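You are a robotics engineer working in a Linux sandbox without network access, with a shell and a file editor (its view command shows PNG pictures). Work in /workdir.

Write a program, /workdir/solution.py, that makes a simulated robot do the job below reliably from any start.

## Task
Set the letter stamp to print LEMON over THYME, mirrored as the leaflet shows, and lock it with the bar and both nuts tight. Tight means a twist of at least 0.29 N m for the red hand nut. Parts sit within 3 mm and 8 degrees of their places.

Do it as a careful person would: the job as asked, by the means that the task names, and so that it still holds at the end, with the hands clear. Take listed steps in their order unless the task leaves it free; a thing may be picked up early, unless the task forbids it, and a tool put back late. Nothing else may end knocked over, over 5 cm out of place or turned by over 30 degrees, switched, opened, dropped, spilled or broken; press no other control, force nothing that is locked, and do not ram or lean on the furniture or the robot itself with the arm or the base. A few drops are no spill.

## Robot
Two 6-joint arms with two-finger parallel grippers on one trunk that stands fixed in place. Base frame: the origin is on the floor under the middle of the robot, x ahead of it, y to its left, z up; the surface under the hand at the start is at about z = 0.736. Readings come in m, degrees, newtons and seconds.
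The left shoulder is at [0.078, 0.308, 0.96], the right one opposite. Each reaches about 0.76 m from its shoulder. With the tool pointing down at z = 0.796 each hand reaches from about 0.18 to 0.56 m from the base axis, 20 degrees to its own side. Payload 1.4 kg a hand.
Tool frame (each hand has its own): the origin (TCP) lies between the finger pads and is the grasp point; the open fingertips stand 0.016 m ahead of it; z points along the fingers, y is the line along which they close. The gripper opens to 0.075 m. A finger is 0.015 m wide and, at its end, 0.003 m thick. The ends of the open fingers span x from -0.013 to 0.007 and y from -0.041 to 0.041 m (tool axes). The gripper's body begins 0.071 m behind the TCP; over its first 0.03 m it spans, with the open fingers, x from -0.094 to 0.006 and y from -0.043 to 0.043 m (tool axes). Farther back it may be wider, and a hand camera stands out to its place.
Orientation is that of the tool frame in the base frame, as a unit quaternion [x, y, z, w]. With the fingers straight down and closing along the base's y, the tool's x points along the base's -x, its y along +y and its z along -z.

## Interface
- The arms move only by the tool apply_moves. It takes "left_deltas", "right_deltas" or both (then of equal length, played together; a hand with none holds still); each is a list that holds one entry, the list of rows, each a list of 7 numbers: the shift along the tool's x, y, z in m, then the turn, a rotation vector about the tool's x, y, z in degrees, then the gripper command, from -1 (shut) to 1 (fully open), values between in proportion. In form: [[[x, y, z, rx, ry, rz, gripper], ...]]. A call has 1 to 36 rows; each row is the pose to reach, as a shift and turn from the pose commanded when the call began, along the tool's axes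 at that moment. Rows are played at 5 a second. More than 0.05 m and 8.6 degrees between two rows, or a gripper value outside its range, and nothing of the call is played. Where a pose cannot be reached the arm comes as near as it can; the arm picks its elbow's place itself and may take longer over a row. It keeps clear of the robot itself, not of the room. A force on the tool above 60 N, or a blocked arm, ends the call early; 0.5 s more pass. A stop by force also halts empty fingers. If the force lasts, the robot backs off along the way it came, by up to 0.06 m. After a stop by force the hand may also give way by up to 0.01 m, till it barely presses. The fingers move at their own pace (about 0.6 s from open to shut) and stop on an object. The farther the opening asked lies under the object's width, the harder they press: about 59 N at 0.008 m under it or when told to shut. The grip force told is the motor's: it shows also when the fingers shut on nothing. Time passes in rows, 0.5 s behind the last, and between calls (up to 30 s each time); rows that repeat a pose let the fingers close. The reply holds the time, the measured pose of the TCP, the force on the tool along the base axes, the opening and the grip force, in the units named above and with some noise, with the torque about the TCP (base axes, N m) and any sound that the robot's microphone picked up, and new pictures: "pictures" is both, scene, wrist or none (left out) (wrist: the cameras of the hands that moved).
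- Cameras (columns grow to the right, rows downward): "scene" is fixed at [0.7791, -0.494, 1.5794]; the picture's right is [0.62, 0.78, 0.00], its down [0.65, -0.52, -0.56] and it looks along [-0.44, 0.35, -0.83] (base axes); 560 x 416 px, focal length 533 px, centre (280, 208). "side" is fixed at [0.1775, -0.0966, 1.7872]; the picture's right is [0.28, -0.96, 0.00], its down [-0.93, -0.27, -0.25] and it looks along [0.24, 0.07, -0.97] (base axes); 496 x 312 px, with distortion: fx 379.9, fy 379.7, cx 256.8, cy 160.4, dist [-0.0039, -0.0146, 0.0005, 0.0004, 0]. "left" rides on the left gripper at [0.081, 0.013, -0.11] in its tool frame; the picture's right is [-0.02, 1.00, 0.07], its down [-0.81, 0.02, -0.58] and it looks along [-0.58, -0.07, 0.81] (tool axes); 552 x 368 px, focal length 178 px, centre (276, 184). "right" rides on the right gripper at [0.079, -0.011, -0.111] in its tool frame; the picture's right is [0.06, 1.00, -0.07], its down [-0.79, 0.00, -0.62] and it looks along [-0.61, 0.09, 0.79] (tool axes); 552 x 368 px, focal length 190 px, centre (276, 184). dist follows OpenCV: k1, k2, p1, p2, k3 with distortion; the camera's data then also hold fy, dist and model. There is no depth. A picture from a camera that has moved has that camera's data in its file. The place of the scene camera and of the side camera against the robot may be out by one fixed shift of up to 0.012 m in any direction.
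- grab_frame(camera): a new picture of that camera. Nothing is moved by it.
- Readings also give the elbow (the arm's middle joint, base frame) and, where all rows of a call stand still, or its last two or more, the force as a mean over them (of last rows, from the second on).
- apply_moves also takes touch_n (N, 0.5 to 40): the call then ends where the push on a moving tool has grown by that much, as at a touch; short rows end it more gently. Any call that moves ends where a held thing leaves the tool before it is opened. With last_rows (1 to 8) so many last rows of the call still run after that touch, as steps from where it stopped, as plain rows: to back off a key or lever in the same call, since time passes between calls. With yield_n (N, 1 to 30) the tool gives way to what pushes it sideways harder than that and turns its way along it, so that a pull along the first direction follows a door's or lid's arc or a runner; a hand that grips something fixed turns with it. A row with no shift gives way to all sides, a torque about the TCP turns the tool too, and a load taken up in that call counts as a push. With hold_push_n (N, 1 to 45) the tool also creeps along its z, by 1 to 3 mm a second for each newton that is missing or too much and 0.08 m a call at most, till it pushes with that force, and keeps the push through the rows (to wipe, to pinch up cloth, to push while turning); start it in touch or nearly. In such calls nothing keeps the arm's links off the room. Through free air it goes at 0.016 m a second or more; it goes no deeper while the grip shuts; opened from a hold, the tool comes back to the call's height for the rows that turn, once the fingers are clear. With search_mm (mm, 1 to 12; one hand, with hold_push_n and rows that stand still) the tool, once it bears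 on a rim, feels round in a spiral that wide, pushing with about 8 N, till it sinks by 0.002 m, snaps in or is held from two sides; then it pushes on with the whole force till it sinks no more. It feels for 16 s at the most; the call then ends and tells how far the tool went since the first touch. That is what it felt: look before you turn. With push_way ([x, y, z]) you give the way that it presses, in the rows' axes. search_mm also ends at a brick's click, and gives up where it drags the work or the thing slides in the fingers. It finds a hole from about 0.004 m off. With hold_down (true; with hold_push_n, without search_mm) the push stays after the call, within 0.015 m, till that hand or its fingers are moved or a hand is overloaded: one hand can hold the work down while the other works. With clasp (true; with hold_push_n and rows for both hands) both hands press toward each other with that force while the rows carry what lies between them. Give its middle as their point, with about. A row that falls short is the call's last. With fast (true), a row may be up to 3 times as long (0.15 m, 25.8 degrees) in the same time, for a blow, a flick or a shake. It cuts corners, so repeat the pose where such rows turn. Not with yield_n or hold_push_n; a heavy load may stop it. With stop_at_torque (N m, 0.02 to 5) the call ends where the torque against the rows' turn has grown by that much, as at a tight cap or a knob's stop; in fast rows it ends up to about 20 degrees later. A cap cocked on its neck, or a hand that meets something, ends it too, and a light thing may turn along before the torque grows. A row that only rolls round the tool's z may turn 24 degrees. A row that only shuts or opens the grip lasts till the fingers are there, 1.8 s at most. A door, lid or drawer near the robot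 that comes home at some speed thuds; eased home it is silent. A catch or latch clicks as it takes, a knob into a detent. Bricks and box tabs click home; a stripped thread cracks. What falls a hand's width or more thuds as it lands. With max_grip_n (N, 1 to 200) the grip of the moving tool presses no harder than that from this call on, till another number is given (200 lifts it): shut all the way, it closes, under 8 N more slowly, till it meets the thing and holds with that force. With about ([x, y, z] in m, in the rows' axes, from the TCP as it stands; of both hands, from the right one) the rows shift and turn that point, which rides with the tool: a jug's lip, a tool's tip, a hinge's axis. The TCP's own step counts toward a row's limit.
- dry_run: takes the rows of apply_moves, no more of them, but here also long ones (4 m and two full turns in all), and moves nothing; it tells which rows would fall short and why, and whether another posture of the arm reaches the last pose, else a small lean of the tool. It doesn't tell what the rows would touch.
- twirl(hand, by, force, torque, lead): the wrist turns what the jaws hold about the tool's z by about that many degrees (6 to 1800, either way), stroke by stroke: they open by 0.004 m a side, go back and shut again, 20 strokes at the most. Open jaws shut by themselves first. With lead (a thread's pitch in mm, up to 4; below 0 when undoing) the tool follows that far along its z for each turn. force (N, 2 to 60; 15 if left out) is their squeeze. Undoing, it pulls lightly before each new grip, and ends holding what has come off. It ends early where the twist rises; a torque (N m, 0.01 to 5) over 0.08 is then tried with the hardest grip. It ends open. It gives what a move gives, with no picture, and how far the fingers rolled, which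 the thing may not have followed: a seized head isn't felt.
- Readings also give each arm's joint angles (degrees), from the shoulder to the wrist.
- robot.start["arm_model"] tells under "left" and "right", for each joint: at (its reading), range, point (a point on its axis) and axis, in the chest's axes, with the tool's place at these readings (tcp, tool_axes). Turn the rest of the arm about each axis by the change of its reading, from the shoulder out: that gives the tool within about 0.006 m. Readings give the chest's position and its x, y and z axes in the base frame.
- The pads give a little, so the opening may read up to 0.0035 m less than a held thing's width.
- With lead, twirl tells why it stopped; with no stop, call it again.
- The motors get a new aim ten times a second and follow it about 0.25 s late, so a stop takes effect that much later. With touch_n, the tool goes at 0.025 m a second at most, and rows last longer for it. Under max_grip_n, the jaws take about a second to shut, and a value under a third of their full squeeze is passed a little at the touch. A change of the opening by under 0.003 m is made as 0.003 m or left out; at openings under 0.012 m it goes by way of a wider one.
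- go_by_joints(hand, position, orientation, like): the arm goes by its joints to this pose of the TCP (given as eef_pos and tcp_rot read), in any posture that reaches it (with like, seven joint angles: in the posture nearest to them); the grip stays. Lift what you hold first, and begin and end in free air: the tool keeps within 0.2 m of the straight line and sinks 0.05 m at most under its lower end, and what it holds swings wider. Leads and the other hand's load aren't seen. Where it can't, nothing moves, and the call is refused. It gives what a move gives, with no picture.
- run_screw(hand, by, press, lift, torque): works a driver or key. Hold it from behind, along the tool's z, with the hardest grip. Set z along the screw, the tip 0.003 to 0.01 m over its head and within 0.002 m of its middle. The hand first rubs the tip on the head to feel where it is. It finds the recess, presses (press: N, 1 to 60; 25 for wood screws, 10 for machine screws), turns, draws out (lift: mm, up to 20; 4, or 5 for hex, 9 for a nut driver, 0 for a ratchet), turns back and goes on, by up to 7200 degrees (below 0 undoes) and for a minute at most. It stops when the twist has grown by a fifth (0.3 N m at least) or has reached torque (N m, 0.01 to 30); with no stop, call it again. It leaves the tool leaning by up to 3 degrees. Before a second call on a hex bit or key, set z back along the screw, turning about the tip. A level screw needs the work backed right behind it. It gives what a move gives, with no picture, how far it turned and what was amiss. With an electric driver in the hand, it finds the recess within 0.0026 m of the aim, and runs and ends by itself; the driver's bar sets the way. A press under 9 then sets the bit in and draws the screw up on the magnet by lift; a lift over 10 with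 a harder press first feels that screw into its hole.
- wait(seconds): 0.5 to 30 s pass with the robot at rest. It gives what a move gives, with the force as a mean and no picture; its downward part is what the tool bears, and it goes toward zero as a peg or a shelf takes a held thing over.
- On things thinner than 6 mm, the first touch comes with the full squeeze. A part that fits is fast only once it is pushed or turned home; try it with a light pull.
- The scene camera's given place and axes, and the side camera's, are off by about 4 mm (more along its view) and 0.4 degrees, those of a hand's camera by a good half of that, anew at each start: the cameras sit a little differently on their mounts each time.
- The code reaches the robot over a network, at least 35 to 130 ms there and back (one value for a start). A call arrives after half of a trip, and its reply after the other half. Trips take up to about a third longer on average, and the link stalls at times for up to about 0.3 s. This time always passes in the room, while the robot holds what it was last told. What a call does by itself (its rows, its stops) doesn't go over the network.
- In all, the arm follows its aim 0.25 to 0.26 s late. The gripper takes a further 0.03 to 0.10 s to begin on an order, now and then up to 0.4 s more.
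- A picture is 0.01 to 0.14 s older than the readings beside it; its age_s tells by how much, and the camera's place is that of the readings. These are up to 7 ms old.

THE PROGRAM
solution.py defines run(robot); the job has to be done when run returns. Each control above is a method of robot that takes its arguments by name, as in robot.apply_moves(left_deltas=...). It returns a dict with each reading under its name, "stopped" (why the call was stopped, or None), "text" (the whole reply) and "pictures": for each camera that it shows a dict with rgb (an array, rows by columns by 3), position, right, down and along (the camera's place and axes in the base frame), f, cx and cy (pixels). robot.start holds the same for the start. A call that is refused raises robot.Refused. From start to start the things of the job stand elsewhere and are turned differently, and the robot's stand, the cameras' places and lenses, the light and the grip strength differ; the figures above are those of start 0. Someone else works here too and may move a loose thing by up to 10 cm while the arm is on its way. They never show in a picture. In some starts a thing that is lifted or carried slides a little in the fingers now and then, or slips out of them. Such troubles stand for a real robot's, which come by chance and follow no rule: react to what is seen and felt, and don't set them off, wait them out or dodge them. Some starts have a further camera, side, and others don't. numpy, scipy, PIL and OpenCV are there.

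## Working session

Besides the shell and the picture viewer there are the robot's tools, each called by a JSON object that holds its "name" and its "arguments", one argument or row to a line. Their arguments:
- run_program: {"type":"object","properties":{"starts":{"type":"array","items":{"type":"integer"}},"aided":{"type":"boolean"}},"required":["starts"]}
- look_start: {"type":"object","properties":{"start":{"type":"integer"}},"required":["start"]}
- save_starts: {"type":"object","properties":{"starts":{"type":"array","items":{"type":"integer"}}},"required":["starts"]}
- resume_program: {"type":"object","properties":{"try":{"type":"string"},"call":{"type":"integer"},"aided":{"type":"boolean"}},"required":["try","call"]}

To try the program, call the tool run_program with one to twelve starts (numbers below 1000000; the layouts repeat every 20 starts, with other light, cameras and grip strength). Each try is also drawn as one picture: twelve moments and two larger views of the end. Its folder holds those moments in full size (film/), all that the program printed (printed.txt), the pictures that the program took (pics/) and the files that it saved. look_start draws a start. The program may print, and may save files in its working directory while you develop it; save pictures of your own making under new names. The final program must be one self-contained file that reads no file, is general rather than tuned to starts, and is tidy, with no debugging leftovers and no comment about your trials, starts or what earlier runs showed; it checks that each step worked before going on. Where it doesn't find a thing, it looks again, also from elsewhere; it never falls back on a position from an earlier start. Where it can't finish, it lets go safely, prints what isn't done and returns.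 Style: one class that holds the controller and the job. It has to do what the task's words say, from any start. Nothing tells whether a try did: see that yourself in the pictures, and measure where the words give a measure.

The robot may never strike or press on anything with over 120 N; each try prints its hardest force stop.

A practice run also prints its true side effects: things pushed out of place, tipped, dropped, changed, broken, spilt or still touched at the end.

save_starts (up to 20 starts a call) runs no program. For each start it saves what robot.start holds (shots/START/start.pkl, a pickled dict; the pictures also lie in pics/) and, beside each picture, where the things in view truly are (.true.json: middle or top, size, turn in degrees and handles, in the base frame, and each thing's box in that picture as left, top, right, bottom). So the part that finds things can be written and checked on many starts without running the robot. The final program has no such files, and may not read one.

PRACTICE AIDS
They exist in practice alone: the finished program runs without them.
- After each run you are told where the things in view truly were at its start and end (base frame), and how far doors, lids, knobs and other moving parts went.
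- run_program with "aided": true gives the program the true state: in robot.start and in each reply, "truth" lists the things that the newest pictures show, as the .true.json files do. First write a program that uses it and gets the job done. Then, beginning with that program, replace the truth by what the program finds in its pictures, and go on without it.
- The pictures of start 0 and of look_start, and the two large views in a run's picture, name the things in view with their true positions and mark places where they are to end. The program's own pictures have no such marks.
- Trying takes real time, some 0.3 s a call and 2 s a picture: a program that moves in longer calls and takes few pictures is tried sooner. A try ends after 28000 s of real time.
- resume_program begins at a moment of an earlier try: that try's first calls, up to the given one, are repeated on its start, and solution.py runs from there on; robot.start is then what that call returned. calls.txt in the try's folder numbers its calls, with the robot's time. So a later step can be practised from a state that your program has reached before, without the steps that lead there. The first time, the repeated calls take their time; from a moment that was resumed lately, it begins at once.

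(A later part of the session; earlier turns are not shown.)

```bash
cd /workdir; cat src/p6_look.py
```

```text
    # ------------------------------------------------------------ the look round

    def spot_stamp(self):
        """Rough pose of the stamp: the one on which the cameras agree best."""
        shape, found = shape_of("stamp", self.scale, self.fitted), []
        for camera in self.robot.start["pictures"]:
            if camera in HANDS:
                view = self.look(camera)
            else:
                picture = self.robot.grab_frame(camera=camera)["pictures"][camera]
                view = make_view(picture, camera_pose(picture))
            poses = shift(0.5, 0, self.table) @ turn(2, np.arange(-180, 0, 10))
            for likeness, guess in seek(view, shape, poses, self.table + PLATE * MM, 0.36, 0.003, 3):
                match = fit(view, shape, guess, [15, 15, 15, 3, 3, 10])
                found.append((likeness * (0.3 + match.score) * match.seen, guess))
        support = [sum(score for score, other in found if norm(other[:3, 3] - pose[:3, 3]) < 0.04) + own for own, pose in found]
        note("spot", max(support, default=0))
        return found[np.argmax(support)][1] if max(support, default=0) > 0.7 else None

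    def survey(self, x, y):
        """Pictures of the table round a point, from many postures of both arms."""
        views = []
        for hand in HANDS:
            side = np.sign(ARM_BASE[hand][1])
            across = np.linspace(np.clip(y + side * 0.4, -0.48, 0.48), y / 2 + side * 0.04, 4)
            spots = ([(x - 0.14, y, 0) for y in across] + [(x, y, side * roll) for roll in (-80, 0, 80)]
                     + [(x + 0.1, y, side * 70) for y in across[::-1]] + [(x - 0.02, y, side * -60) for y in across[:3]])
            views += [self.view_from_above([hand], np.array([*spot, self.table + PLATE * MM]), 0.19, 0.11, roll)
                      for *spot, roll in spots]
        return [view for view in views if view]

    def place_of(self, sighting):
        """Pose of what a picture showed, by the present knowledge of the arm's errors and the parts' scale."""
        local = sighting.local.copy()
        local[:3, 3] *= self.scale / sighting.scale
        return sighting.view.pose @ local

    def calibrate(self, views, groups):
        """Finds the arms' errors, the table's height and the parts' scale with which the sightings of each thing agree."""
        sightings = [sighting for group in groups for sighting in group]
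        owner = np.repeat(np.arange(len(groups)), [len(group) for group in groups])
        local = np.array([sighting.local for sighting in sightings])
        joints = np.array([sighting.view.joints for sighting in sightings])
        hands = np.array([sighting.view.hand for sighting in sightings])
        scales = np.array([sighting.scale for sighting in sightings])
        noise = np.diag(np.square([0.8, 0.8, 0.8, 0.25, 0.25, 0.25]))
        weights = np.array([inv(np.linalg.cholesky(inv(sighting.firmness + 1e-4 * np.eye(6)) + noise)) for sighting in sightings])
        yaws = np.array([heading(self.place_of(sighting)[:, 0]) for sighting in sightings])
        periods = np.array([SYMMETRY.get(sighting.name, 180) for sighting in sightings])
        places = np.array([[*self.place_of(group[0])[:2, 3] / MM, 0, heading(self.place_of(group[0])[:, 0])] for group in groups])
        flips = np.round((yaws - places[owner, 3]) / periods) * periods
        lifts = np.array([0.3 if group[0].name == "stamp" else 2.0 for group in groups])

        def adopt(values):
            for hand, errors in zip(HANDS, values[2:34].reshape(2, -1)):
                self.arms[hand].errors = errors * ERROR_SPREAD
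            self.table, self.scale = ROUGH_TABLE_HEIGHT + 0.007 * values[0], 1 + 0.05 * values[1]
            return values[34:].reshape(-1, 4)

        def residuals(values, tolerance):
            x, y, lift, yaw = adopt(values)[owner].T
            seen = local.copy()
            seen[:, :3, 3] *= (self.scale / scales)[:, None]
            for hand in HANDS:
                seen[hands == hand] = self.true_pose(hand, joints[hands == hand]) @ self.mount(hand) @ seen[hands == hand]
            error = to_vector(shift(-x * MM, -y * MM, -self.table - lift * MM) @ seen @ turn(2, -yaw - flips)) / VECTOR_UNIT
            error = np.einsum("nij,nj->ni", weights, error)
            error /= (1 + (error**2).sum(1, keepdims=True) / tolerance**2)**0.42
            return np.concatenate([error.ravel(), values[:34], values[36::4] / lifts])

        values = np.concatenate([[(self.table - ROUGH_TABLE_HEIGHT) / 0.007, (self.scale - 1) / 0.05],
                                 *(self.arms[hand].errors / ERROR_SPREAD for hand in HANDS), places.ravel()])
        for tolerance in (10, 3):
            values = least_squares(residuals, values, args=(tolerance,), max_nfev=20, ftol=1e-4).x
        adopt(values)
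        note("calib", len(sightings), self.table * 1000, self.scale * 100)
        for view in views:
            view.pose = self.true_pose(view.hand, view.joints) @ self.mount(view.hand)

    def sight_stamp(self, view, fitted, poses, reach, rises=(0,)):
        """The stamp in a picture, sought round the given poses; at several heights while the arm's errors are unknown."""
        shape = shape_of("stamp", self.scale, fitted)
        found = [item for rise in rises
                 for item in seek(view, shape, shift(z=rise) @ poses, poses[0, 2, 3] + rise + PLATE * MM, reach, 0.003)]
        likeness, guess = max(found, key=lambda item: item[0], default=(0, None))
        spread = [15, 15, 15, 4, 4, 10] if len(rises) > 1 else [8, 8, 2, 0.4, 0.4, 6]
        return [match_part(view, "stamp", self.scale, guess, spread, (2, 1), fitted)] if likeness > 0.3 else []

    def group(self, sightings, tolerance, label=str):
        """Sightings that show one and the same thing, the clearest first."""
        groups = []
        for sighting in sorted(sightings, key=lambda sighting: -sighting.quality):
            gaps = [norm((self.place_of(sighting) - self.place_of(group[0]))[:2, 3])
                    if label(group[0].name) == label(sighting.name) else np.inf for group in groups]
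            if min(gaps, default=np.inf) < tolerance:
                groups[np.argmin(gaps)].append(sighting)
            else:
                groups.append([sighting])
        return groups

    def sight_all(self, views, kinds):
        return [sighting for view, kind in product(views, kinds)
                for sighting in sight(view, kind, np.array([*view.pose[:2, 3], self.table]), 0.24, self.scale, 2.0)]

    def middle_of(self, thing):
        return apply(thing.pose, [0, 0, self.size_of(thing.name)[2] / 2])

    def enlist(self, views, sightings):
        """Adds the things that the sightings show, and as unread blocks of no trust whatever else stands out."""
        clutter, places = mosaic(views, np.array([*self.middle, self.table + 0.008]), GROUND_CELL, standing_out)
        clutter, found = blur(clutter, 1.5), []
        for group in self.group(sightings, 0.008, kind_of):
            weights = np.array([0.55 * item.quality**3 * (0.25 / norm(item.local[:3, 3]))**4 for item in group])
            votes = [weights[[other.name == item.name for other in group]].sum() for item in group]
            best = group[np.argmax(votes + 0.01 * weights)]
            trust = min(max(votes), 0.3) if best.name == "?" else max(votes)
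            if trust > (0.2 if best.name == "?" else 0.6) or self.ground_at(clutter, self.place_of(best)[:3, 3]) > 0.2:
                found.append(SimpleNamespace(name=best.name, pose=self.place_of(best), trust=trust, checked=False))
        found.sort(key=lambda thing: (thing.name != "stamp", -thing.trust))
        found += [SimpleNamespace(name="?", pose=shift(*places[at][:2], self.table), trust=0.0, checked=False)
                  for at in peaks(clutter, 0.25, 3, 80)]
        for thing in found:
            x, y = thing.pose[:2, 3] - self.middle
            room = self.room_at(thing.pose[:3, 3], trust=-1)
            if room > 0.004 if thing.trust > 0.3 else room > 0.011 and -0.28 < x < 0.26 and abs(y) < 0.55:
                self.things.append(thing)

    def map_ground(self, views):
        """Maps the mats and how far each point of the table lies from an edge of a mat or of the known table."""
        plan, places = mosaic(views, np.array([*self.middle, self.table]), GROUND_CELL,
                              lambda tone: np.dstack([tone[..., 1] - tone[..., 0], np.gradient(tone, axis=1)]))
        x, y = places[..., 0], places[..., 1]
        sure = np.array([self.middle_of(thing) for thing in self.things if thing.trust > 0.3])
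        low, high = sure.min(0), np.maximum(sure.max(0), self.middle_of(self.stamp) + 0.09)
        self.limits[0] = high[0]
        self.widen_limits(low, high)
        mats = np.zeros(x.shape, np.uint8)
        green = (plan[..., 0] > 0.4) & (x > low[0]) & (x < self.limits[0])
        for outline in cv2.findContours(green.astype(np.uint8), cv2.RETR_EXTERNAL, cv2.CHAIN_APPROX_SIMPLE)[0]:
            if cv2.contourArea(outline) * GROUND_CELL**2 > 0.003:
                cv2.fillConvexPoly(mats, np.round(cv2.boxPoints(cv2.minAreaRect(outline))).astype(np.int32), 1)
        edges = []
        for slope in np.arange(-0.2, 0.2, 0.01):
            nearest = (sure[:, 0] - slope * sure[:, 1]).min()
            line = np.round((nearest - x + slope * y) / GROUND_CELL)
            edges += [(norm(plan[line == k, 1:].clip(-0.1, 0.1).sum(0)), slope, nearest - k * GROUND_CELL) for k in range(4, 36)]
        _, slope, front = max(edges)
        note("front edge", slope, front, max(edges)[0], np.median([e[0] for e in edges]))
        inside = x - slope * y - front
        known = (inside > 0.008) & (x < high[0]) & (y > low[1] - 0.1) & (y < high[1] + 0.1)
        footing = sum(ndimage.distance_transform_edt(known & (mats == on), GROUND_CELL) for on in (0, 1))
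        self.ground = SimpleNamespace(places=places, mats=mats, footing=footing, inside=inside)

    def ground_at(self, layer, points):
        """Values of a map of the table at the given points."""
        cells = np.round((points[..., :2] - self.middle) / GROUND_CELL * [1, -1]).astype(int) + len(layer) // 2
        return layer[cells[..., 1].clip(0, len(layer) - 1), cells[..., 0].clip(0, len(layer) - 1)]

    def look_round(self):
        """Finds the stamp, then the arms' errors, the loose parts and the free table."""
        for hand in HANDS:
            self.park(hand)
        rough = self.spot_stamp()
        if rough is None:
            for hand in HANDS:
                self.view_from_above([hand], np.array([0.48, ARM_BASE[hand][1] / 3, self.table]), 0.3, 0.15)
                rough = self.spot_stamp() if rough is None else rough
        if rough is None:
            raise RuntimeError("the stamp is not in view")
        self.middle = rough[:2, 3]
        self.limits = rough[[0, 1, 1], 3] + [0.11, -0.48, 0.48]
        views = self.survey(*self.middle)
        self.views = views  #dev
        stamps = [sighting for view in views
                  for sighting in self.sight_stamp(view, (), rough @ turn(2, [-7, 0, 7]), 0.09, np.arange(-0.03, 0.04, 0.012))
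                  if sighting.quality > 0.6]
        if len(stamps) < 3:
            raise InterruptedError("the stamp was not seen clearly")
        self.calibrate(views, [max(self.group(stamps, 0.06), key=len)])
        parts = self.sight_all(views, ("block", "nut", "bar"))
        for tolerance in (0.02, 0.01):
            self.calibrate(views, [group for group in self.group(stamps + parts, tolerance) if len(group) > 2])
        self.enlist(views, max(self.group(stamps, 0.008), key=len) + parts + self.sight_all(views, ["?"]))
        self.stamp = self.things[0]
        self.map_ground(views)
        note("things", *[f"{t.name}:{t.trust:.2f}{versus(self, t)}" for t in self.things if t.trust or "FALSE" not in versus(self, t)], len(self.things))
        note("errors", *[self.arms[h].errors for h in HANDS])

    # ------------------------------------------------------------ keeping track of things

    def hide_load(self, view):
        load = self.arms[view.hand].load
        if load:
            fingers = np.concatenate([finger_corners(side, load.width) for side in (-1, 1)])
            for corners in (apply(load.held, self.corners_of(load.name, 0.003)), fingers):
                hide(view, apply(self.tool(view.hand), corners))

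    def locate_stamp(self, view, loose=()):
        """Renews the stamp's pose from a picture, with `loose` parts lying on it; False if the picture doesn't show it."""
        self.hide_load(view)
        fitted = self.fitted + loose
        guess = shift(*self.stamp.pose[:2, 3], self.table) @ turn(2, heading(self.stamp.pose[:, 0]))
        found = [match_part(view, "stamp", self.scale, guess, [8, 8, 2, 0.4, 0.4, 4], (2, 1), fitted)]
        found += self.sight_stamp(view, fitted, guess @ turn(2, [-5, 0, 5]), 0.03)
        if max(sighting.quality for sighting in found) < 0.55:
            found += self.sight_stamp(view, fitted, guess @ turn(2, np.arange(0, 360, 6)), 0.25)
        best = max(found, key=lambda sighting: sighting.quality)
        note("  stamp", [f.quality for f in found], best.seen, to_vector(inv(guess) @ best.pose) / VECTOR_UNIT)
        if best.quality > 0.42:
            self.stamp.pose = nearest_turn("stamp", best.pose, guess)
        return best.quality > 0.42

    def search_stamp(self, hand):
        """Looks for the stamp from higher up and from several sides, also where the fixed cameras see it."""
        self.arms[other_than(hand)].parked = False
        for roll, distance in product((0, 70, -70), (0.28, 0.2)):
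            rough = self.spot_stamp() if roll and distance < 0.25 else None
            if rough is not None:
                self.stamp.pose = nearest_turn("stamp", rough, self.stamp.pose)
            view = self.view_from_above([hand], self.stamp.pose[:3, 3], distance, TRAVEL_HEIGHT, roll)
            if view and self.locate_stamp(view):
                return
        raise RuntimeError("the stamp is not in view")

    def confirm(self, view, thing):
        """Refines a loose thing's place from a close picture; gives how clearly the picture shows it there, turned that way.

        The thing is sought on the level, or, if it is seen from low down, on a slope that faces the camera.
        """
        ray = (thing.pose - view.pose)[:3, 3]
        line = view.pose[:3, 3] + np.outer(np.linspace(0, 0.93, 30), ray)
        for other in self.things:
            if other is not thing and other.trust > 0.3 and gap(line, other.pose, self.size_of(other.name)).min() < 0.003:
                hide(view, apply(other.pose, self.corners_of(other.name, 0.001)))
        slope = max(0.0, 45 - np.degrees(np.arcsin(-ray[2] / norm(ray))))
        frame = turn(1, slope) @ turn(2, -heading(ray))
        view, pose = altered(view, pose=frame @ view.pose), frame @ thing.pose
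        top = apply(pose, [0, 0, self.size_of(thing.name)[2]])[2]
        found = seek(view, shape_of(thing.name, self.scale), pose[None], top, 0.014, 0.002 if thing.name == "bar" else 0.001)
        matches = [match_part(view, thing.name, self.scale, guess, (4, 4, 0.1, 0.05, 0.05, 0.3 if slope else 1.5))
                   for guess in [pose] + [guess for _, guess in found]]
        best = max(matches, key=lambda match: match.quality)
        note("  confirm", thing.name, [m.quality for m in matches], best.score, best.detail, best.seen, to_vector(inv(pose) @ best.pose) / VECTOR_UNIT)
        snap(best, "confirm")  #dev
        if best.quality > 0.3:
            thing.pose = inv(frame) @ best.pose
        return best.quality

    def check_spot(self, view, thing, spot):
        """Makes sure that the table is bare where a thing is to be put; any edge there is marked on the map."""
        self.hide_load(view)
        for other in self.things:
            if other.trust > 0.3 and other is not self.arms[view.hand].load:
                hide(view, apply(other.pose, self.corners_of(other.name, 0.006) * [1, 1, 1 + (other is self.stamp)]))
        light, clear, places = plan_view(view, spot[:3, 3], 0.11, 0.002)
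        edges = places[(norm(edge_field(np.log(light + 0.004)), axis=2) > 0.17**2) & (cv2.erode(np.uint8(clear), disc(2)) > 0)]
        edges = edges[gap(edges, spot, self.size_of(thing.name)) < 0.005]
        if len(edges) > 8:
            for edge in edges:
                self.ground.footing = np.minimum(self.ground.footing, norm(self.ground.places - edge, axis=2) - 0.006).clip(0)
            raise InterruptedError("the place was not free")

    def sight_near(self, view, thing):
        """The best sighting at a thing's place, or else one nearby that may be the same part and is not known as another."""
        def plausible(sighting):
            middle = self.middle_of(sighting)
            return (self.room_at(middle, thing, 0.3) > 0.004 and self.ground_at(self.ground.inside, middle) > -0.01
                    and (norm((middle - centre)[:2]) < 0.03 or len({thing.name, sighting.name} - {"?"}) < 2))

        centre = self.middle_of(thing)
        centre[2] = self.table + self.ground_at(self.ground.mats, centre) * MAT * MM
        for reach in (0.02, 0.14)[:1 + (thing.trust > 0.3)]:
            found = [sighting for guise in guises_of(kind_of(thing.name))
                     for sighting in sight(view, guise, centre, reach, self.scale) if plausible(sighting)]
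            note("  near", thing.name, reach, [(f.name, f.quality) for f in found])
            if found:
                return max(found, key=lambda sighting: sighting.quality - 0.3 * (sighting.name == "?"))
        return None

    def examine(self, thing):
        """Looks at a thing from several sides until two readings agree; strikes it off the list if it isn't there."""
        readings, seen = [altered(thing)], False
        for roll in (None, -60, 60, 0):
            view = self.view_from_above(HANDS, self.middle_of(thing), 0.15, TRAVEL_HEIGHT, roll)
            best = view and self.sight_near(view, thing)
            if best:
                thing.name, thing.pose, thing.checked, seen = best.name, best.pose, True, True
                note("  at", versus(self, thing))
                if any(alike(best, reading, 0.008) for reading in readings):
                    thing.trust = 1.0
                    self.widen_limits(self.middle_of(thing))
                    return
                readings.append(best)
            elif not seen and (thing.trust <= 0.3 or roll is not None):
                break
        thing.trust = 0.1
        if not seen:
            self.forget(thing)

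    def forget(self, thing):
        self.things = [other for other in self.things if other is not thing]

    def find(self, name):
        """The loose part of that name, or else a block that has yet to be stood up and read."""
        wanted, kind = [seat[0] for seat in self.pending()], kind_of(name)
        for searches in range(3):
            if searches:
                views = self.survey(*self.middle + [0.06 * (3 - 2 * searches), 0])
                self.things = [thing for thing in self.things if thing.trust > 0.3 and kind_of(thing.name) != kind]
                self.enlist(views, self.sight_all(views, guises_of(kind)))
            while True:
                known = [thing for thing in self.things if thing.trust > 0.3 and kind_of(thing.name) == kind]
                names = [thing.name for thing in known]
                for thing in known:
                    if thing.name == name and thing.checked:
                        return thing
                doubtful = [thing for thing in self.things if kind_of(thing.name) == kind and not thing.checked
                            and (thing.trust or "?" not in names)
                            and (thing.name == name or thing.trust < 0.6 or names.count(thing.name) > wanted.count(thing.name))]
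                if not doubtful:
                    break
                self.examine(max(doubtful, key=lambda thing: (thing.name == name, thing.name in wanted, thing.trust)))
            if "?" in names:
                return known[names.index("?")]
        raise RuntimeError(f"no {name} was found")
```

```bash
cd /workdir; cat src/p3_vision.py
```

```text
# ---------------------------------------------------------------- pictures

LINEAR_LIGHT = ((np.arange(256) / 255) ** 2.2).astype(np.float32)
FAINT_EDGE = 0.02


def blur(image, sigma):
    return cv2.GaussianBlur(image, (0, 0), sigma).reshape(image.shape)


def disc(radius):
    return cv2.getStructuringElement(cv2.MORPH_ELLIPSE, (2 * radius + 1,) * 2)


def masked_blur(image, mask, sigma, elsewhere=None):
    """Local mean of a colour image over the pixels of the mask alone."""
    weight = mask.astype(np.float32)[..., None]
    return (blur(image * weight, sigma) + 0.01 * (image if elsewhere is None else elsewhere)) / (blur(weight, sigma) + 0.01)


def fill_in(image, mask, sigma):
    """The colours under the mask, carried out over the whole image."""
    overall = image[mask].mean(0) if mask.any() else image.mean((0, 1))
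    return masked_blur(image, mask, sigma, masked_blur(image, mask, 3 * sigma, overall))


def correlation(a, b):
    if len(a) < 8:
        return 0.0
    a, b = a - a.mean(), b - b.mean()
    return float(a @ b / (norm(a) * norm(b) + 1e-9))


def edge_field(image, faint=0.0):
    """The edges' directions at each pixel as vectors of the doubled angle; with `faint`, stronger edges all count alike."""
    across, down = (cv2.Scharr(image, -1, *way, scale=1 / 32).reshape(*image.shape[:2], -1) for way in ((1, 0), (0, 1)))
    field = np.dstack([(across**2 - down**2).mean(2), (2 * across * down).mean(2)])
    return field / ((across**2 + down**2).mean(2, keepdims=True) + faint**2) if faint else field


def edge_support(light, cover, mask):
    """Share of the edges of a drawn region along which the picture has edges too."""
    drawn = edge_field(cover)[mask]
    return float((drawn * edge_field(np.log(light + 0.004), FAINT_EDGE)[mask]).sum() / (norm(drawn, axis=1).sum() + 1e-6))


def camera_pose(picture):
    u, _, v = np.linalg.svd(np.array([picture["right"], picture["down"], picture["along"]]).T)
    pose = shift(*picture["position"])
    pose[:3, :3] = u @ v
    return pose


def make_view(picture, pose):
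    """A picture in linear light, with its lens, its pose and the mask of what is not hidden."""
    lens = np.array([[picture["f"], 0, picture["cx"] - 0.5], [0, picture["f"], picture["cy"] - 0.5], [0, 0, 1]])
    light = blur(LINEAR_LIGHT[np.asarray(picture["rgb"])], 0.7)
    return SimpleNamespace(light=light, lens=lens, pose=pose, clear=np.ones(light.shape[:2], np.uint8))


def altered(record, **changes):
    return SimpleNamespace(**{**vars(record), **changes})


def shrink(view, factor):
    if factor == 1:
        return view
    light = blur(view.light, 0.75 * factor)[::factor, ::factor]
    clear = cv2.erode(view.clear, disc(factor))[::factor, ::factor]
    return SimpleNamespace(light=light, clear=clear, pose=view.pose, lens=view.lens / [[factor], [factor], [1]])


def project(lens, points):
    """Pixels of points that are given in the camera's frame."""
    return (points / np.maximum(points[..., 2:], 0.005))[..., :2] * lens[0, 0] + lens[:2, 2]


def hide(view, corners):
    """Takes a convex body out of a view's mask."""
    hull = cv2.convexHull(np.round(project(view.lens, apply(inv(view.pose), corners))).astype(np.int32))
    cv2.fillConvexPoly(view.clear, hull, 0)
    cv2.polylines(view.clear, [hull], True, 0, 3)


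def render(shape, pose, lens, size, fine):
    """Number of the face (from 1) at each pixel, on a grid `fine` times finer; pose is in the camera's frame."""
    eye = inv(pose)[:3, 3]
    corners = np.round(((project(lens, apply(pose, shape.points)) + 0.5) * fine - 0.5) * 16).astype(np.int32)
    image = np.zeros((size[1] * fine, size[0] * fine), np.uint16)
    order = np.argsort(-abs(shape.levels - eye[2]), kind="stable")
    for k in order[(shape.normals @ eye > shape.offsets)[order]]:
        cv2.fillPoly(image, [corners[shape.first[k]:shape.first[k + 1]]], int(k) + 1, shift=4)
    return image


def compare(view, shape, pose, softness):
    """Renders a shape at a pose and compares it with the picture; None where too little of it is in view.

    The background is carried in from around the shape, and each shade gets the colour that suits the picture
    best. `slopes` tells how the rendering changes as the shape moves, bright areas bleed and edges soften.
    """
    pose = inv(view.pose) @ pose
    points = apply(pose, shape.points)
    corners = project(view.lens, points)
    low = np.maximum(corners.min(0).astype(int) - 8, 0)
    high = np.minimum(corners.max(0).astype(int) + 9, view.clear.shape[::-1])
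    if (high - low).min() < 14 or points[:, 2].min() < 0.006:
        return None
    size, window = tuple((high - low).tolist()), np.s_[low[1]:high[1], low[0]:high[0]]
    light, clear, lens = view.light[window], view.clear[window] > 0, view.lens.copy()
    lens[:2, 2] -= low
    fine = 7 if size[0] * size[1] < 10000 else 5
    faces = render(shape, pose, lens, size, fine)
    shades = np.append(0, shape.shade + 1).astype(np.uint8).take(faces)
    cover = np.dstack([cv2.resize(cv2.inRange(shades, k, k), size, interpolation=cv2.INTER_AREA)
                       for k in range(len(shape.colours) + 1)])
    near = cv2.dilate((cover[..., 0] < 200).astype(np.uint8), disc(2)) > 0
    used = near & clear
    if used.sum() < 40:
        return None

    cover = blur(cover.astype(np.float32) / 255, softness**0.5)
    behind = fill_in(light, clear & ~near, 1.5)
    gain = 1 / (np.maximum(masked_blur(light, clear, 3.0).mean(2, keepdims=True), 0.3 * light[used].mean()) + 0.003)
    known, largest = cover[..., :1] * behind, 1 + cover[..., 1:].sum((0, 1)).argmax()
    pure = cv2.erode(((cover[..., largest] > 0.9) & clear).astype(np.uint8), disc(1)) > 0
    if pure.sum() > 150:
        known = known + cover[..., [largest]] * (fill_in(light, pure, 3.0) - light[pure].mean(0))
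    share, rest = (cover[..., 1:] * gain)[used], ((light - known) * gain)[used]
    ridge = 0.01 * gain.mean()**2
    colours = np.linalg.solve(share.T @ share + ridge * np.eye(share.shape[1]), share.T @ rest + ridge * light[used].mean(0))
    dark = shape.colours.max(1) < 0.3
    body = np.average(colours[~dark], 0, share.sum(0)[~dark] + 1e-6).clip(0.001)
    colours[dark] = np.minimum(colours[dark], 0.35 * body.max())
    model = known + cover[..., 1:] @ np.maximum(colours, 0).astype(np.float32)
    error, contrast = (((image - masked_blur(image, used, 2.0)) * gain)[used] for image in (light - model, light - behind))

    face = faces[fine // 2::fine, fine // 2::fine].astype(int) - 1
    rays = np.dstack([*np.meshgrid(*map(np.arange, size)), np.ones(face.shape)]) @ inv(lens).T
    facing = np.minimum((rays * (shape.normals @ pose[:3, :3].T)[face]).sum(2), -1e-6)
    depth = np.where(face >= 0, (shape.offsets - shape.normals @ inv(pose)[:3, 3])[face] / facing, np.inf)
    depth = cv2.erode(depth.clip(points[:, 2].min(), points[:, 2].max()), disc(2))[used][:, None, None]
    rays = rays[used][:, None]
    across, down = ((cv2.Scharr(model, -1, *way, scale=1 / 32) * gain)[used] for way in ((1, 0), (0, 1)))
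    push = np.dstack([-across, -down, across * rays[..., 0] + down * rays[..., 1]]) * lens[0, 0] / depth
    twist = np.cross(rays * depth - pose[:3, 3], push)
    slopes = np.dstack([push @ view.pose[:3, :3].T * MM, np.radians(twist @ view.pose[:3, :3].T),
                        np.hypot(across, down), (cv2.Laplacian(model, -1) * gain)[used]])
    marks = used & (cover[..., 1:][..., dark].sum(2) > 0.05) & (cover[..., 0] < 0.15)
    detail = correlation(light[marks].sum(1), model[marks].sum(1))
    compare.debug = (light, model, used)  #dev
    return SimpleNamespace(error=error, contrast=contrast, slopes=slopes.reshape(-1, 8), seen=used.sum() / near.sum(),
                           detail=detail, tint=np.log(body[::2] / body[1]), outline=edge_support(light, cover[..., 0], clear),
                           strokes=edge_support(light, cover[..., 1:][..., dark].sum(2), clear))


def fit(view, shape, guess, spread, stages=(1,), steps=7):
    """Moves a shape until its rendering matches the picture, which is first shrunk by each factor of `stages`.

    `spread` is how far the guess may be off, in mm and degrees along the axes of the view's frame. The result
    holds the pose, the share of the local contrast that it explains, and how firmly the picture fixes the pose.
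    """
    result = SimpleNamespace(pose=guess, score=0.0, firmness=np.zeros((6, 6)), seen=0.0, detail=0.0, outline=0.0, strokes=0.0, tint=np.zeros(2))
    prior, moved = np.diag(np.append(1 / np.square(spread), [0, 0])), np.zeros(8)
    for factor in stages:
        small, softness = shrink(view, factor), 0.9
        for _ in range(steps * factor):
            match = compare(small, shape, result.pose, softness)
            if match is None:
                result.score = 0.0
                break
            misfit = (match.error**2).mean(1)
            weight = np.repeat(1 / (1 + misfit / (8 * misfit.mean() + 1e-9)), 3) / (30 * misfit.mean() + 1e-4)
            normal = match.slopes.T @ (match.slopes * weight[:, None]) + np.diag([0] * 6 + [10, 10])
            step = np.linalg.solve(normal + prior, match.slopes.T @ (match.error.ravel() * weight) - prior @ moved)
            moved += step
            softness = np.clip(softness + 2 * step[7], 0.45, 1.6)
            result.pose = (shift(*guess[:3, 3]) @ from_vector(moved[:6] * [MM, MM, MM, 1, 1, 1])
                           @ shift(*-guess[:3, 3]) @ guess)
            unexplained = match.error.ravel() - match.slopes[:, 6:] @ step[6:].clip(-0.25, 0.25)
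            result.score = max(0.0, 1 - (unexplained**2).sum() / ((match.contrast**2).sum() + 1e-9))
            result.firmness = normal[:6, :6] - normal[:6, 6:] @ inv(normal[6:, 6:]) @ normal[6:, :6]
            result.seen, result.detail, result.tint = match.seen, match.detail, match.tint
            result.outline, result.strokes = match.outline, match.strokes
            result.debug = compare.debug  #dev
            if step[:6] @ result.firmness @ step[:6] < 0.1 / factor:
                break
    return result


def sample(view, places):
    """A picture's colours and mask at a table of points."""
    pixels = project(view.lens, apply(inv(view.pose), places)).astype(np.float32)
    light = cv2.remap(view.light, pixels, None, cv2.INTER_LINEAR, borderMode=cv2.BORDER_REPLICATE)
    return light + 0.002, cv2.remap(view.clear, pixels, None, cv2.INTER_NEAREST) > 0


def plan_view(view, centre, reach, cell):
    """The picture laid on the level plane through `centre`: colours, mask and the place of each cell."""
    steps = np.arange(-round(reach / cell), round(reach / cell) + 1) * cell
    places = np.dstack(np.meshgrid(steps, -steps) + (np.zeros((len(steps),) * 2),)) + centre
    return *sample(view, places), places


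def plan_sketch(shape, pose, centre, eye, count, cell, ground=0.9):
    """What plan_view would show of a shape on a plain ground, seen from `eye`."""
    offset = (eye - centre) / cell
    lens = np.array([[offset[2], 0, count + offset[0]], [0, offset[2], count - offset[1]], [0, 0, 1]])
    size = (2 * count + 1,) * 2
    faces = render(shape, inv(shift(*eye) @ turn(0, 180)) @ pose, lens, size, 4)
    colours = np.vstack([(ground,) * 3, shape.colours[shape.shade]]).astype(np.float32)
    return blur(cv2.resize(colours.take(faces, 0), size, interpolation=cv2.INTER_AREA), 0.9)


def peaks(scores, least, radius, count):
    rows, columns = np.nonzero((scores > least) & (scores == cv2.dilate(scores, disc(radius))))
    return sorted(zip(rows, columns), key=lambda at: -scores[at])[:count]


def seek(view, shape, poses, height, reach, cell, count=1, by_edges=False):
    """Rough poses: each of `poses` is slid over the level plane at `height`, by up to `reach`."""
    def tones(light, clear):
        tone = np.log(light) @ np.float32([[0, 1, 0], [0.6, -1, -1], [0, 0, 1]])
        return (tone - masked_blur(tone, clear, 4.0)) * clear[..., None]

    centre = np.array([*poses[:, :2, 3].mean(0), height])
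    half = int(norm(carry_points(poses, shape.points)[..., :2] - centre[:2], axis=2).max() / cell) + 7
    light, clear, places = plan_view(view, centre, reach + half * cell, cell)
    image, scores = edge_field(np.log(light), FAINT_EDGE) * clear[..., None] if by_edges else tones(light, clear), []
    for pose in poses:
        sketch = plan_sketch(shape, pose, centre, view.pose[:3, 3], half, cell, 4.0 if by_edges else 0.9)
        if by_edges:
            pattern = edge_field(np.log(sketch))
            scores.append(cv2.matchTemplate(image, pattern, cv2.TM_CCORR) / (norm(pattern, axis=2).sum() + 1e-6))
        else:
            pattern = tones(sketch, np.ones(sketch.shape[:2], bool))
            covered = cv2.dilate((abs(sketch - 0.9).max(2) > 0.05).astype(np.float32), disc(4))
            energy = cv2.matchTemplate((image**2).sum(2) + 0.02, covered, cv2.TM_CCORR)
            scores.append(cv2.matchTemplate(image, pattern, cv2.TM_CCORR) / np.sqrt(energy) / (norm(pattern) + 1e-6))
    best, scores = np.argmax(scores, 0), np.max(scores, 0)
    return [(scores[at], shift(*places[half:, half:][at] - centre) @ poses[best[at]]) for at in peaks(scores, 0.25, 5, count)]


def inking(light):
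    """How much darker each cell of a plan view is than its surroundings; wide dark areas don't count."""
    grey = np.sqrt(light.mean(2))
    return 1 - grey / cv2.morphologyEx(grey, cv2.MORPH_CLOSE, disc(3))


@lru_cache(maxsize=None)
def letter_patterns():
    """Every letter at every turn, as seen from straight above."""
    keys = list(product(STROKES, range(0, 360, 12)))
    top = np.array([0, 0, SIZE["block"][2] * MM])
    patterns = -np.sqrt([plan_sketch(shape_of(letter, 1.0), turn(2, yaw), top, top * 100, 8, MM).mean(2)[disc(8) > 0]
                         for letter, yaw in keys])
    patterns -= patterns.mean(1, keepdims=True)
    return keys, patterns / norm(patterns, axis=1, keepdims=True)


def seek_letters(view, centre, reach, scale):
    """For each spot round `centre` (on the table) that looks like an upright block, its likeliest letters and poses."""
    rise = np.array([0, 0, (STEM + 1) * scale * MM])
    light, clear, places = plan_view(view, centre + rise, reach + 0.01, scale * MM)
    grey = inking(light)
    sight = places - view.pose[:3, 3]
    steep = norm(sight[..., :2], axis=2) < -1.6 * sight[..., 2]
    inside = cv2.erode(clear.astype(np.uint8), disc(8), borderValue=0) > 0
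    rows, columns = np.nonzero((blur(grey, 3.0) > 0.035) & steep & inside)
    windows = np.lib.stride_tricks.sliding_window_view(grey, (17, 17))[rows - 8, columns - 8][:, disc(8) > 0]
    windows = windows - windows.mean(1, keepdims=True)
    keys, patterns = letter_patterns()
    match = (windows / (norm(windows, axis=1, keepdims=True) + 1e-6)) @ patterns.T
    scores, index = np.zeros(grey.shape, np.float32), np.zeros(grey.shape, int)
    scores[rows, columns], index[rows, columns] = match.max(1), np.arange(len(rows))
    spots = []
    for row, column in peaks(scores, 0.6, 6, 25):
        around = np.s_[row - 3:row + 4, column - 3:column + 4]
        local = match[index[around].ravel()] * (scores[around].reshape(-1, 1) > 0)
        by_turn = local.max(0).reshape(len(STROKES), -1)
        by_turn = (by_turn * (by_turn >= ndimage.maximum_filter1d(by_turn, 5, mode="wrap"))).ravel()
        spots.append([(keys[k][0], shift(*places[around].reshape(-1, 3)[local[:, k].argmax()] - rise) @ turn(2, keys[k][1]))
                      for k in np.argsort(-by_turn)[:4] if by_turn[k] > by_turn.max() - 0.15])
    return spots


def lying_poses(centre, scale):
    """A block that has fallen on either of its sides at `centre`, at every turn."""
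    length, width, height = np.multiply(SIZE["block"], scale * MM)
    sides = [shift(-height / 2, 0, length / 2) @ turn(1, 90), shift(0, height / 2, 0.55 * width) @ turn(0, 100)]
    return [shift(*centre) @ turn(2, np.arange(0, 360, 15)) @ side for side in sides]


def guises_of(kind):
    return (kind, "?") if kind == "block" else (kind,)


def sight(view, kind, centre, reach, scale, doubt=0.1):
    """All upright blocks, lying blocks ("?"), nuts or bars that a picture shows within `reach` of a point under them.

    `doubt` is how many degrees the camera's tilt may be off.
    """
    def guesses(poses, height, cell, count):
        found = seek(view, shape_of(kind, scale), poses, centre[2] + height * scale * MM, reach, cell, count, kind == "?")
        return [[(kind, pose)] for likeness, pose in found if likeness > 0.45]

    def judged(name, pose):
        match = match_part(view, name, scale, pose, (6, 6, 2 * doubt, doubt, doubt, 10))
        edges = match.strokes * max(match.outline, 0)**0.5 / 0.45 if name in STROKES else match.outline / 0.6
        return altered(match, quality=match.quality * np.clip(edges, 0, 1)**2)

    if kind == "block":
        spots = seek_letters(view, centre, reach, scale)
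    elif kind == "?":
        spots = [spot for poses in lying_poses(centre, scale) for spot in guesses(poses, SIZE["block"][0], 0.0012, 8)]
    else:
        step, cell = (15, 0.0015) if kind == "nut" else (5, 0.003)
        spots = guesses(shift(*centre) @ turn(2, np.arange(0, SYMMETRY[kind], step)), SIZE[kind][2], cell, 4)
    sightings = []
    for likeliest, *others in spots:
        matches = [judged(*likeliest)]
        matches += [judged(*other) for other in others if matches[0].score > 0.3]
        sightings.append(max(matches, key=lambda match: match.quality))
    return [sighting for sighting in sightings if sighting.quality > (0.35 if kind == "block" else 0.5)]


def align_ends(view, pose, scale):
    """Slides the pose of the bar along its length until the ends that are in view lie where its colour ends."""
    length, _, height = np.multiply(SIZE["bar"], scale * MM)
    steps, eye, slides = np.arange(-40, 41) * 0.5 * MM, (inv(pose) @ view.pose)[0, 3], []
    for end in (-1, 1):
        points = np.stack(grid(end * (length / 2 + steps), [-4 * MM, 4 * MM], [height * (end * eye < length / 2)]), 1)
        light, clear = sample(view, apply(pose, points).reshape(-1, 2, 3))
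        profile = light.mean(1)
        yellow = np.log(profile[:, 0] / profile[:, 2])
        rough = np.cumsum((yellow - np.median(yellow[-20:])).clip(0, 0.7) - 0.35).argmax()
        near = abs(steps - steps[rough]) < 4 * MM
        if clear.any(1)[near].all() and 4 < rough < len(steps) - 5:
            slides.append(end * np.average(steps, weights=near * norm(np.gradient(profile, axis=0), axis=1)**2 + 1e-15))
    return pose @ shift(np.mean(slides or 0))


def match_part(view, name, scale, guess, spread, stages=(1,), fitted=()):
    """A sighting: the fit of a named part, with its pose in the camera's frame and its quality from 0 to 1.

    The bar gleams unevenly, so it is fitted by its hue alone; in the hand's shadow, the stamp is judged by its edges.
    """
    shape = shape_of(name, scale, fitted)
    if name == "bar":
        hues = altered(view, light=0.5 * (view.light + 1e-4) / (view.light.max(2, keepdims=True) + 1e-4))
        pose = align_ends(view, fit(hues, shape, guess, spread, (4, 2, 1), 3).pose, scale)
        match = fit(hues, shape, pose, [0.01] * 6, (2,))
    else:
        match = fit(view, shape, guess, spread, stages)
    least, most = TINT[kind_of(name)]
    quality = match.score * (match.detail if name in STROKES else 0.9) * ((match.tint > least) & (match.tint < most)).all()
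    if name == "stamp":
        quality = max(quality, 0.7 * min(match.outline, match.strokes) * (match.seen > 0.4))
    return altered(match, name=name, view=view, scale=scale, local=inv(view.pose) @ match.pose, quality=quality)


def mosaic(views, centre, cell, measure):
    """Median over the views of a measure that is taken on the logarithm of their plan views, and the cells' places."""
    plans = []
    for view in views:
        light, clear, places = plan_view(view, centre, 0.5, cell)
        ahead, values = apply(inv(view.pose), places), np.atleast_3d(measure(np.log(light)))
        clear = (cv2.erode(clear.astype(np.uint8), disc(2)) > 0) & (norm(ahead, axis=2) < 0.48) & (ahead[..., 2] > 0.05)
        plans.append(np.ma.masked_array(values, np.broadcast_to(~clear[..., None], values.shape)))
    return np.ma.median(np.ma.stack(plans), 0).filled(0).squeeze(), places


def standing_out(tone):
    """How much each cell differs from its surroundings; straight edges don't count."""
    levels = (255 + 40 * tone).clip(0, 255).astype(np.uint8)
    return blur(cv2.absdiff(levels, cv2.medianBlur(levels, 15)).max(2) / 40, 1.0).clip(0, 1)


def shows_part(view, name, pose, scale):
    """Whether a nut lies a little above that pose, or a block there reads as this letter, the right way up."""
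    def likeness(letter, yaw):
        sketch = plan_sketch(shape_of(letter, 1.0), turn(2, yaw), top, (inv(pose) @ view.pose)[:3, 3] / scale, 7, MM)
        return cv2.matchTemplate(np.sqrt(light.mean(2)), np.sqrt(sketch[:, 1:-1].mean(2)), cv2.TM_CCOEFF_NORMED).max()

    if name == "nut":
        found = sight(view, name, pose[:3, 3] + [0, 0, 0.005], 0.01, scale, 1.0)
        return any(norm((sighting.pose - pose)[:2, 3]) < 0.007 for sighting in found)
    top = np.array([0, 0, (STEM + 1) * MM])
    light, clear, _ = plan_view(altered(view, pose=inv(pose) @ view.pose), top * scale, 0.009 * scale, scale * MM)
    return clear[3:-3, 3:-3].all() and likeness(name, 0) > max(0.6, *(likeness(*key) for key in product(STROKES, (0, 180)))) - 0.08
```

```bash
cd /workdir; cat dev/t57.py; cat dev/mock.py; cat dev/base.py; cat dev/su.sh dev/nt.sh dev/nr.sh dev/rs.py; ls runs | tail -16 | tr '\n' ' '
```

```text
exec(open('/workdir/dev/base.py').read())
J=at('040_start14',84);th=[t for t in J.things if t.name=='?' and t.checked][0];print(th.pose,J.limits,J.table)
G=grips_of('block',J.scale)
for T in turn(2,[0,180]):
    P=th.pose@T@G.poses;k=P[:,2,2]<-.55
    q=J.joints_for('left',P[k]);print(np.c_[np.nonzero(k)[0],q,strain('left',q),J.in_bounds('left',P[k])].round(0)[(abs(q[:,5])<130)&(q[:,2]>14)])
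    break
exec(open('/workdir/dev/base.py').read())
def spy(*a): return ''
class Mock:
    class Refused(Exception): pass
    def __init__(s,J,o): s.J=J;s.o=o;s.r=dict(J.reply);s.aim={h:J.arms[h].aim for h in HANDS};s.w=0.025;s.n=0;s.rows=0
    def grab_frame(s,camera): return dict(s.o,pictures={camera:list(s.o['pictures'].values())[0]})
    def apply_moves(s,fast=False,**kw):
        h=[h for h in HANDS if h+'_deltas' in kw][0];rows=np.array(kw[h+'_deltas'][0]);P=np.array([np.eye(4)]+[from_vector(r) for r in rows]);st=to_vector(inv(P[:-1])@P[1:])
        k=3 if fast else 1
        if norm(st[:,:3],axis=1).max()>.05*k or norm(st[:,3:],axis=1).max()>8.6*k: print('TOO LONG',st[norm(st[:,3:],axis=1).argmax()])
        s.aim[h]=s.aim[h]@P[-1];s.n+=1;s.rows+=len(rows)
        s.r={**s.r,h+'_eef_pos':s.aim[h][:3,3],h+'_tcp_rot':Rotation.from_matrix(s.aim[h][:3,:3]).as_quat(),h+'_opening':max(s.w,(rows[-1,6]+1)/2*.075),'stopped':None,'text':''}
        return s.r
def mock(d,p):
    L=pickle.load(open(f'/workdir/runs/{d}/log.pkl','rb'));k=[k for k,l in enumerate(L) if l[2]['pictures']][p];J=at(d,k);o=J.robot.grab_frame(camera=L[k][1]['camera'])
    for h in HANDS: J.arms[h].aim=J.read_pose(h)
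    J.robot=Mock(J,o);return J
def attempt(J,f,*a):
    n,r,t=J.robot.n,J.robot.rows,time.time()
    try: out=getattr(J,f)(*a)
    except (InterruptedError,RuntimeError) as e: out=repr(e)
    print(f,out,'calls',J.robot.n-n,'rows',J.robot.rows-r,round(time.time()-t,1))
import os;os.environ['OMP_NUM_THREADS']='1';os.environ['OPENBLAS_NUM_THREADS']='1'
import glob,pickle,sys,time
_s=''.join(open(_f).read() for _f in sorted(glob.glob('/workdir/src/p*.py')));open('/tmp/all.py','w').write(_s);exec(compile(_s,'/tmp/all.py','exec'))
sys.path.append('/workdir/dev')
from mont import mont
from crop import crop
cv2.setNumThreads(1)
np.set_printoptions(precision=2,suppress=True,linewidth=200)
def meas(o,h):
    T=shift(*o[h+'_eef_pos']);T[:3,:3]=Rotation.from_quat(o[h+'_tcp_rot']).as_matrix();return T
def show(l,size=None,m=None):
    im=(255*(l/(m or np.percentile(l,99.5))).clip(0,1)**(1/2.2)).astype(np.uint8)[...,::-1]
    if size: k=size/max(im.shape);im=cv2.resize(im,None,fx=k,fy=k,interpolation=cv2.INTER_CUBIC)
    return np.ascontiguousarray(im)
def tname(t):
    n=t['name'];return 'stamp' if 'stamp block' in n else 'nut' if 'nut' in n else 'bar' if 'bar' in n else n[7].upper() if 'block' in n else 'mat'
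def label(im,s): cv2.putText(im,s,(2,12),0,.42,(255,0,0),1);return im
class End(BaseException): pass
class Replay:
    class Refused(Exception): pass
    def __init__(s,d,stop=None):
        s.d=d if '/' in d else '/workdir/runs/'+d;s.log=pickle.load(open(s.d+'/log.pkl','rb'))[:stop];s.k=0;s.np=-1;s.N=sorted({int(os.path.basename(f).split('_')[0]) for f in glob.glob(s.d+'/pics/*.png')});s.start=s.next('start',{})
    def next(s,n,kw):
        if s.k>=len(s.log): raise End('log ended')
        m,k,o=s.log[s.k]
        if m!=n or set(k)!=set(kw) or k.get('camera')!=kw.get('camera'): raise End(f'diverged at {s.k}: {m} {list(k)} vs {n} {list(kw)}')
        s.k+=1;o=dict(o)
        if o['pictures']:
            s.np+=1;o['pictures']={c:dict(p,rgb=cv2.imread(f'{s.d}/pics/{s.N[s.np]:03d}_{c}.png')[...,::-1]) for c,p in o['pictures'].items()}
        return o
    def __getattr__(s,n): return lambda **kw:s.next(n,kw)
QUIET=False
def note(*a):
    if not QUIET: print(*[np.round(x,2).tolist() if isinstance(x,(float,np.ndarray,np.floating)) else x for x in a])
def versus(*a): return ''
def keep(*a): pass
def snap(*a): pass
def restore(*a): return False
def seated(*a): return ''
def states(d):
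    F=open(f'/workdir/runs/{d}/states.pkl','rb');S=[]
    try:
        while 1:S.append(pickle.load(F))
    except EOFError: return S
def at(d,call):
    """controller with the last state kept before that call, whose next robot call is number `call`"""
    J=StampSetter.__new__(StampSetter);vars(J).update([s for c,s in states(d) if c<call][-1]);R=J.robot=Replay(d)
    R.k=call;R.np=sum(bool(l[2]['pictures']) for l in R.log[:call])-1;J.reply=[l[2] for l in R.log[:call] if l[0]!='grab_frame'][-1];return J
def pic(d,p):
    """controller, view and truth at picture number p"""
    L=pickle.load(open(f'/workdir/runs/{d}/log.pkl','rb'));k=[k for k,l in enumerate(L) if l[2]['pictures']][p];J=at(d,k)
    return J,J.look(L[k][1]['camera']),L[k][2].get('truth')
def truepose(t): return shift(*t['centre'][:2],t['foot_top_z'][0])@turn(2,t['yaw'])
def pair(m,s='',size=300):
    a,b,u=m.debug;k=np.percentile(a,99.5);ims=[]
    for x in (a,b*(0.3+0.7*u[...,None])):
        im=np.zeros((size,size,3),np.uint8);y=show(x,size,k)[:size,:size];im[:y.shape[0],:y.shape[1]]=y;ims.append(im)
    return label(np.hstack(ims),s)
#!/bin/sh
# su.sh run... : compact summary
for r in "$@"; do echo "== $r"; sh /workdir/dev/nt.sh $r "SETB|FITTED|TIGHT|berth|plan|DROP|GAVE|Error" 150 | grep -v -E "FITTED.*[ -]0\.[0-9]\] yaw -?([0-3]|17[789]|180) tilt [01]$" | grep -v -E "plan .* cost [0-2](\.[0-9]*)? .*direct" | sed 's/ slack 0//; s/ cost / /; s/ tilt \([0-9]*\)\.[0-9]*/ t\1/' | cut -c1-125; done
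#!/bin/sh
# nt.sh run [grep -E pattern] : short notes
grep -E -e "${2:-.}" /workdir/runs/$1/notes.txt | grep -v -e settle -e keep | sed 's/^\[\([0-9]*\) \(p[0-9]*\) [0-9]*s\] */\1 \2 /' | cut -c1-${3:-200}
#!/bin/sh
# nr.sh run from to [exclude regex] [width]: notes between two calls
sh /workdir/dev/nt.sh $1 . ${5:-170} | awk -v a=$2 -v b=$3 '$1>=a && $1<=b' | grep -v -E "${4:-zzzz}"
# rs.py run call [extra files]: builds solution.py with the state kept at that call
import sys,pickle,zlib,base64,os
d=f'/workdir/runs/{sys.argv[1]}';F=open(d+'/states.pkl','rb');S=[]
try:
    while 1:S.append(pickle.load(F))
except EOFError:pass
off=int(open(d+'/calls.txt').read().strip().split('\n')[-1].split()[0])-len(pickle.load(open(d+'/log.pkl','rb')))+1
c,s=[(c,s) for c,s in S if c<=int(sys.argv[2])][-1];print('state',c,'RESUME CALL',c+off)
open('/tmp/state.py','w').write('\n_STATE='+repr(base64.b64encode(zlib.compress(pickle.dumps(s))))+'\n')
os.system('sh /workdir/dev/mk.sh /tmp/state.py '+' '.join(sys.argv[3:]))
036_start3 037_start3 038_start10 038_start11 038_start12 038_start13 038_start14 038_start15 038_start8 038_start9 040_start14 040_start16 040_start17 040_start18 040_start19 040_start5 
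```

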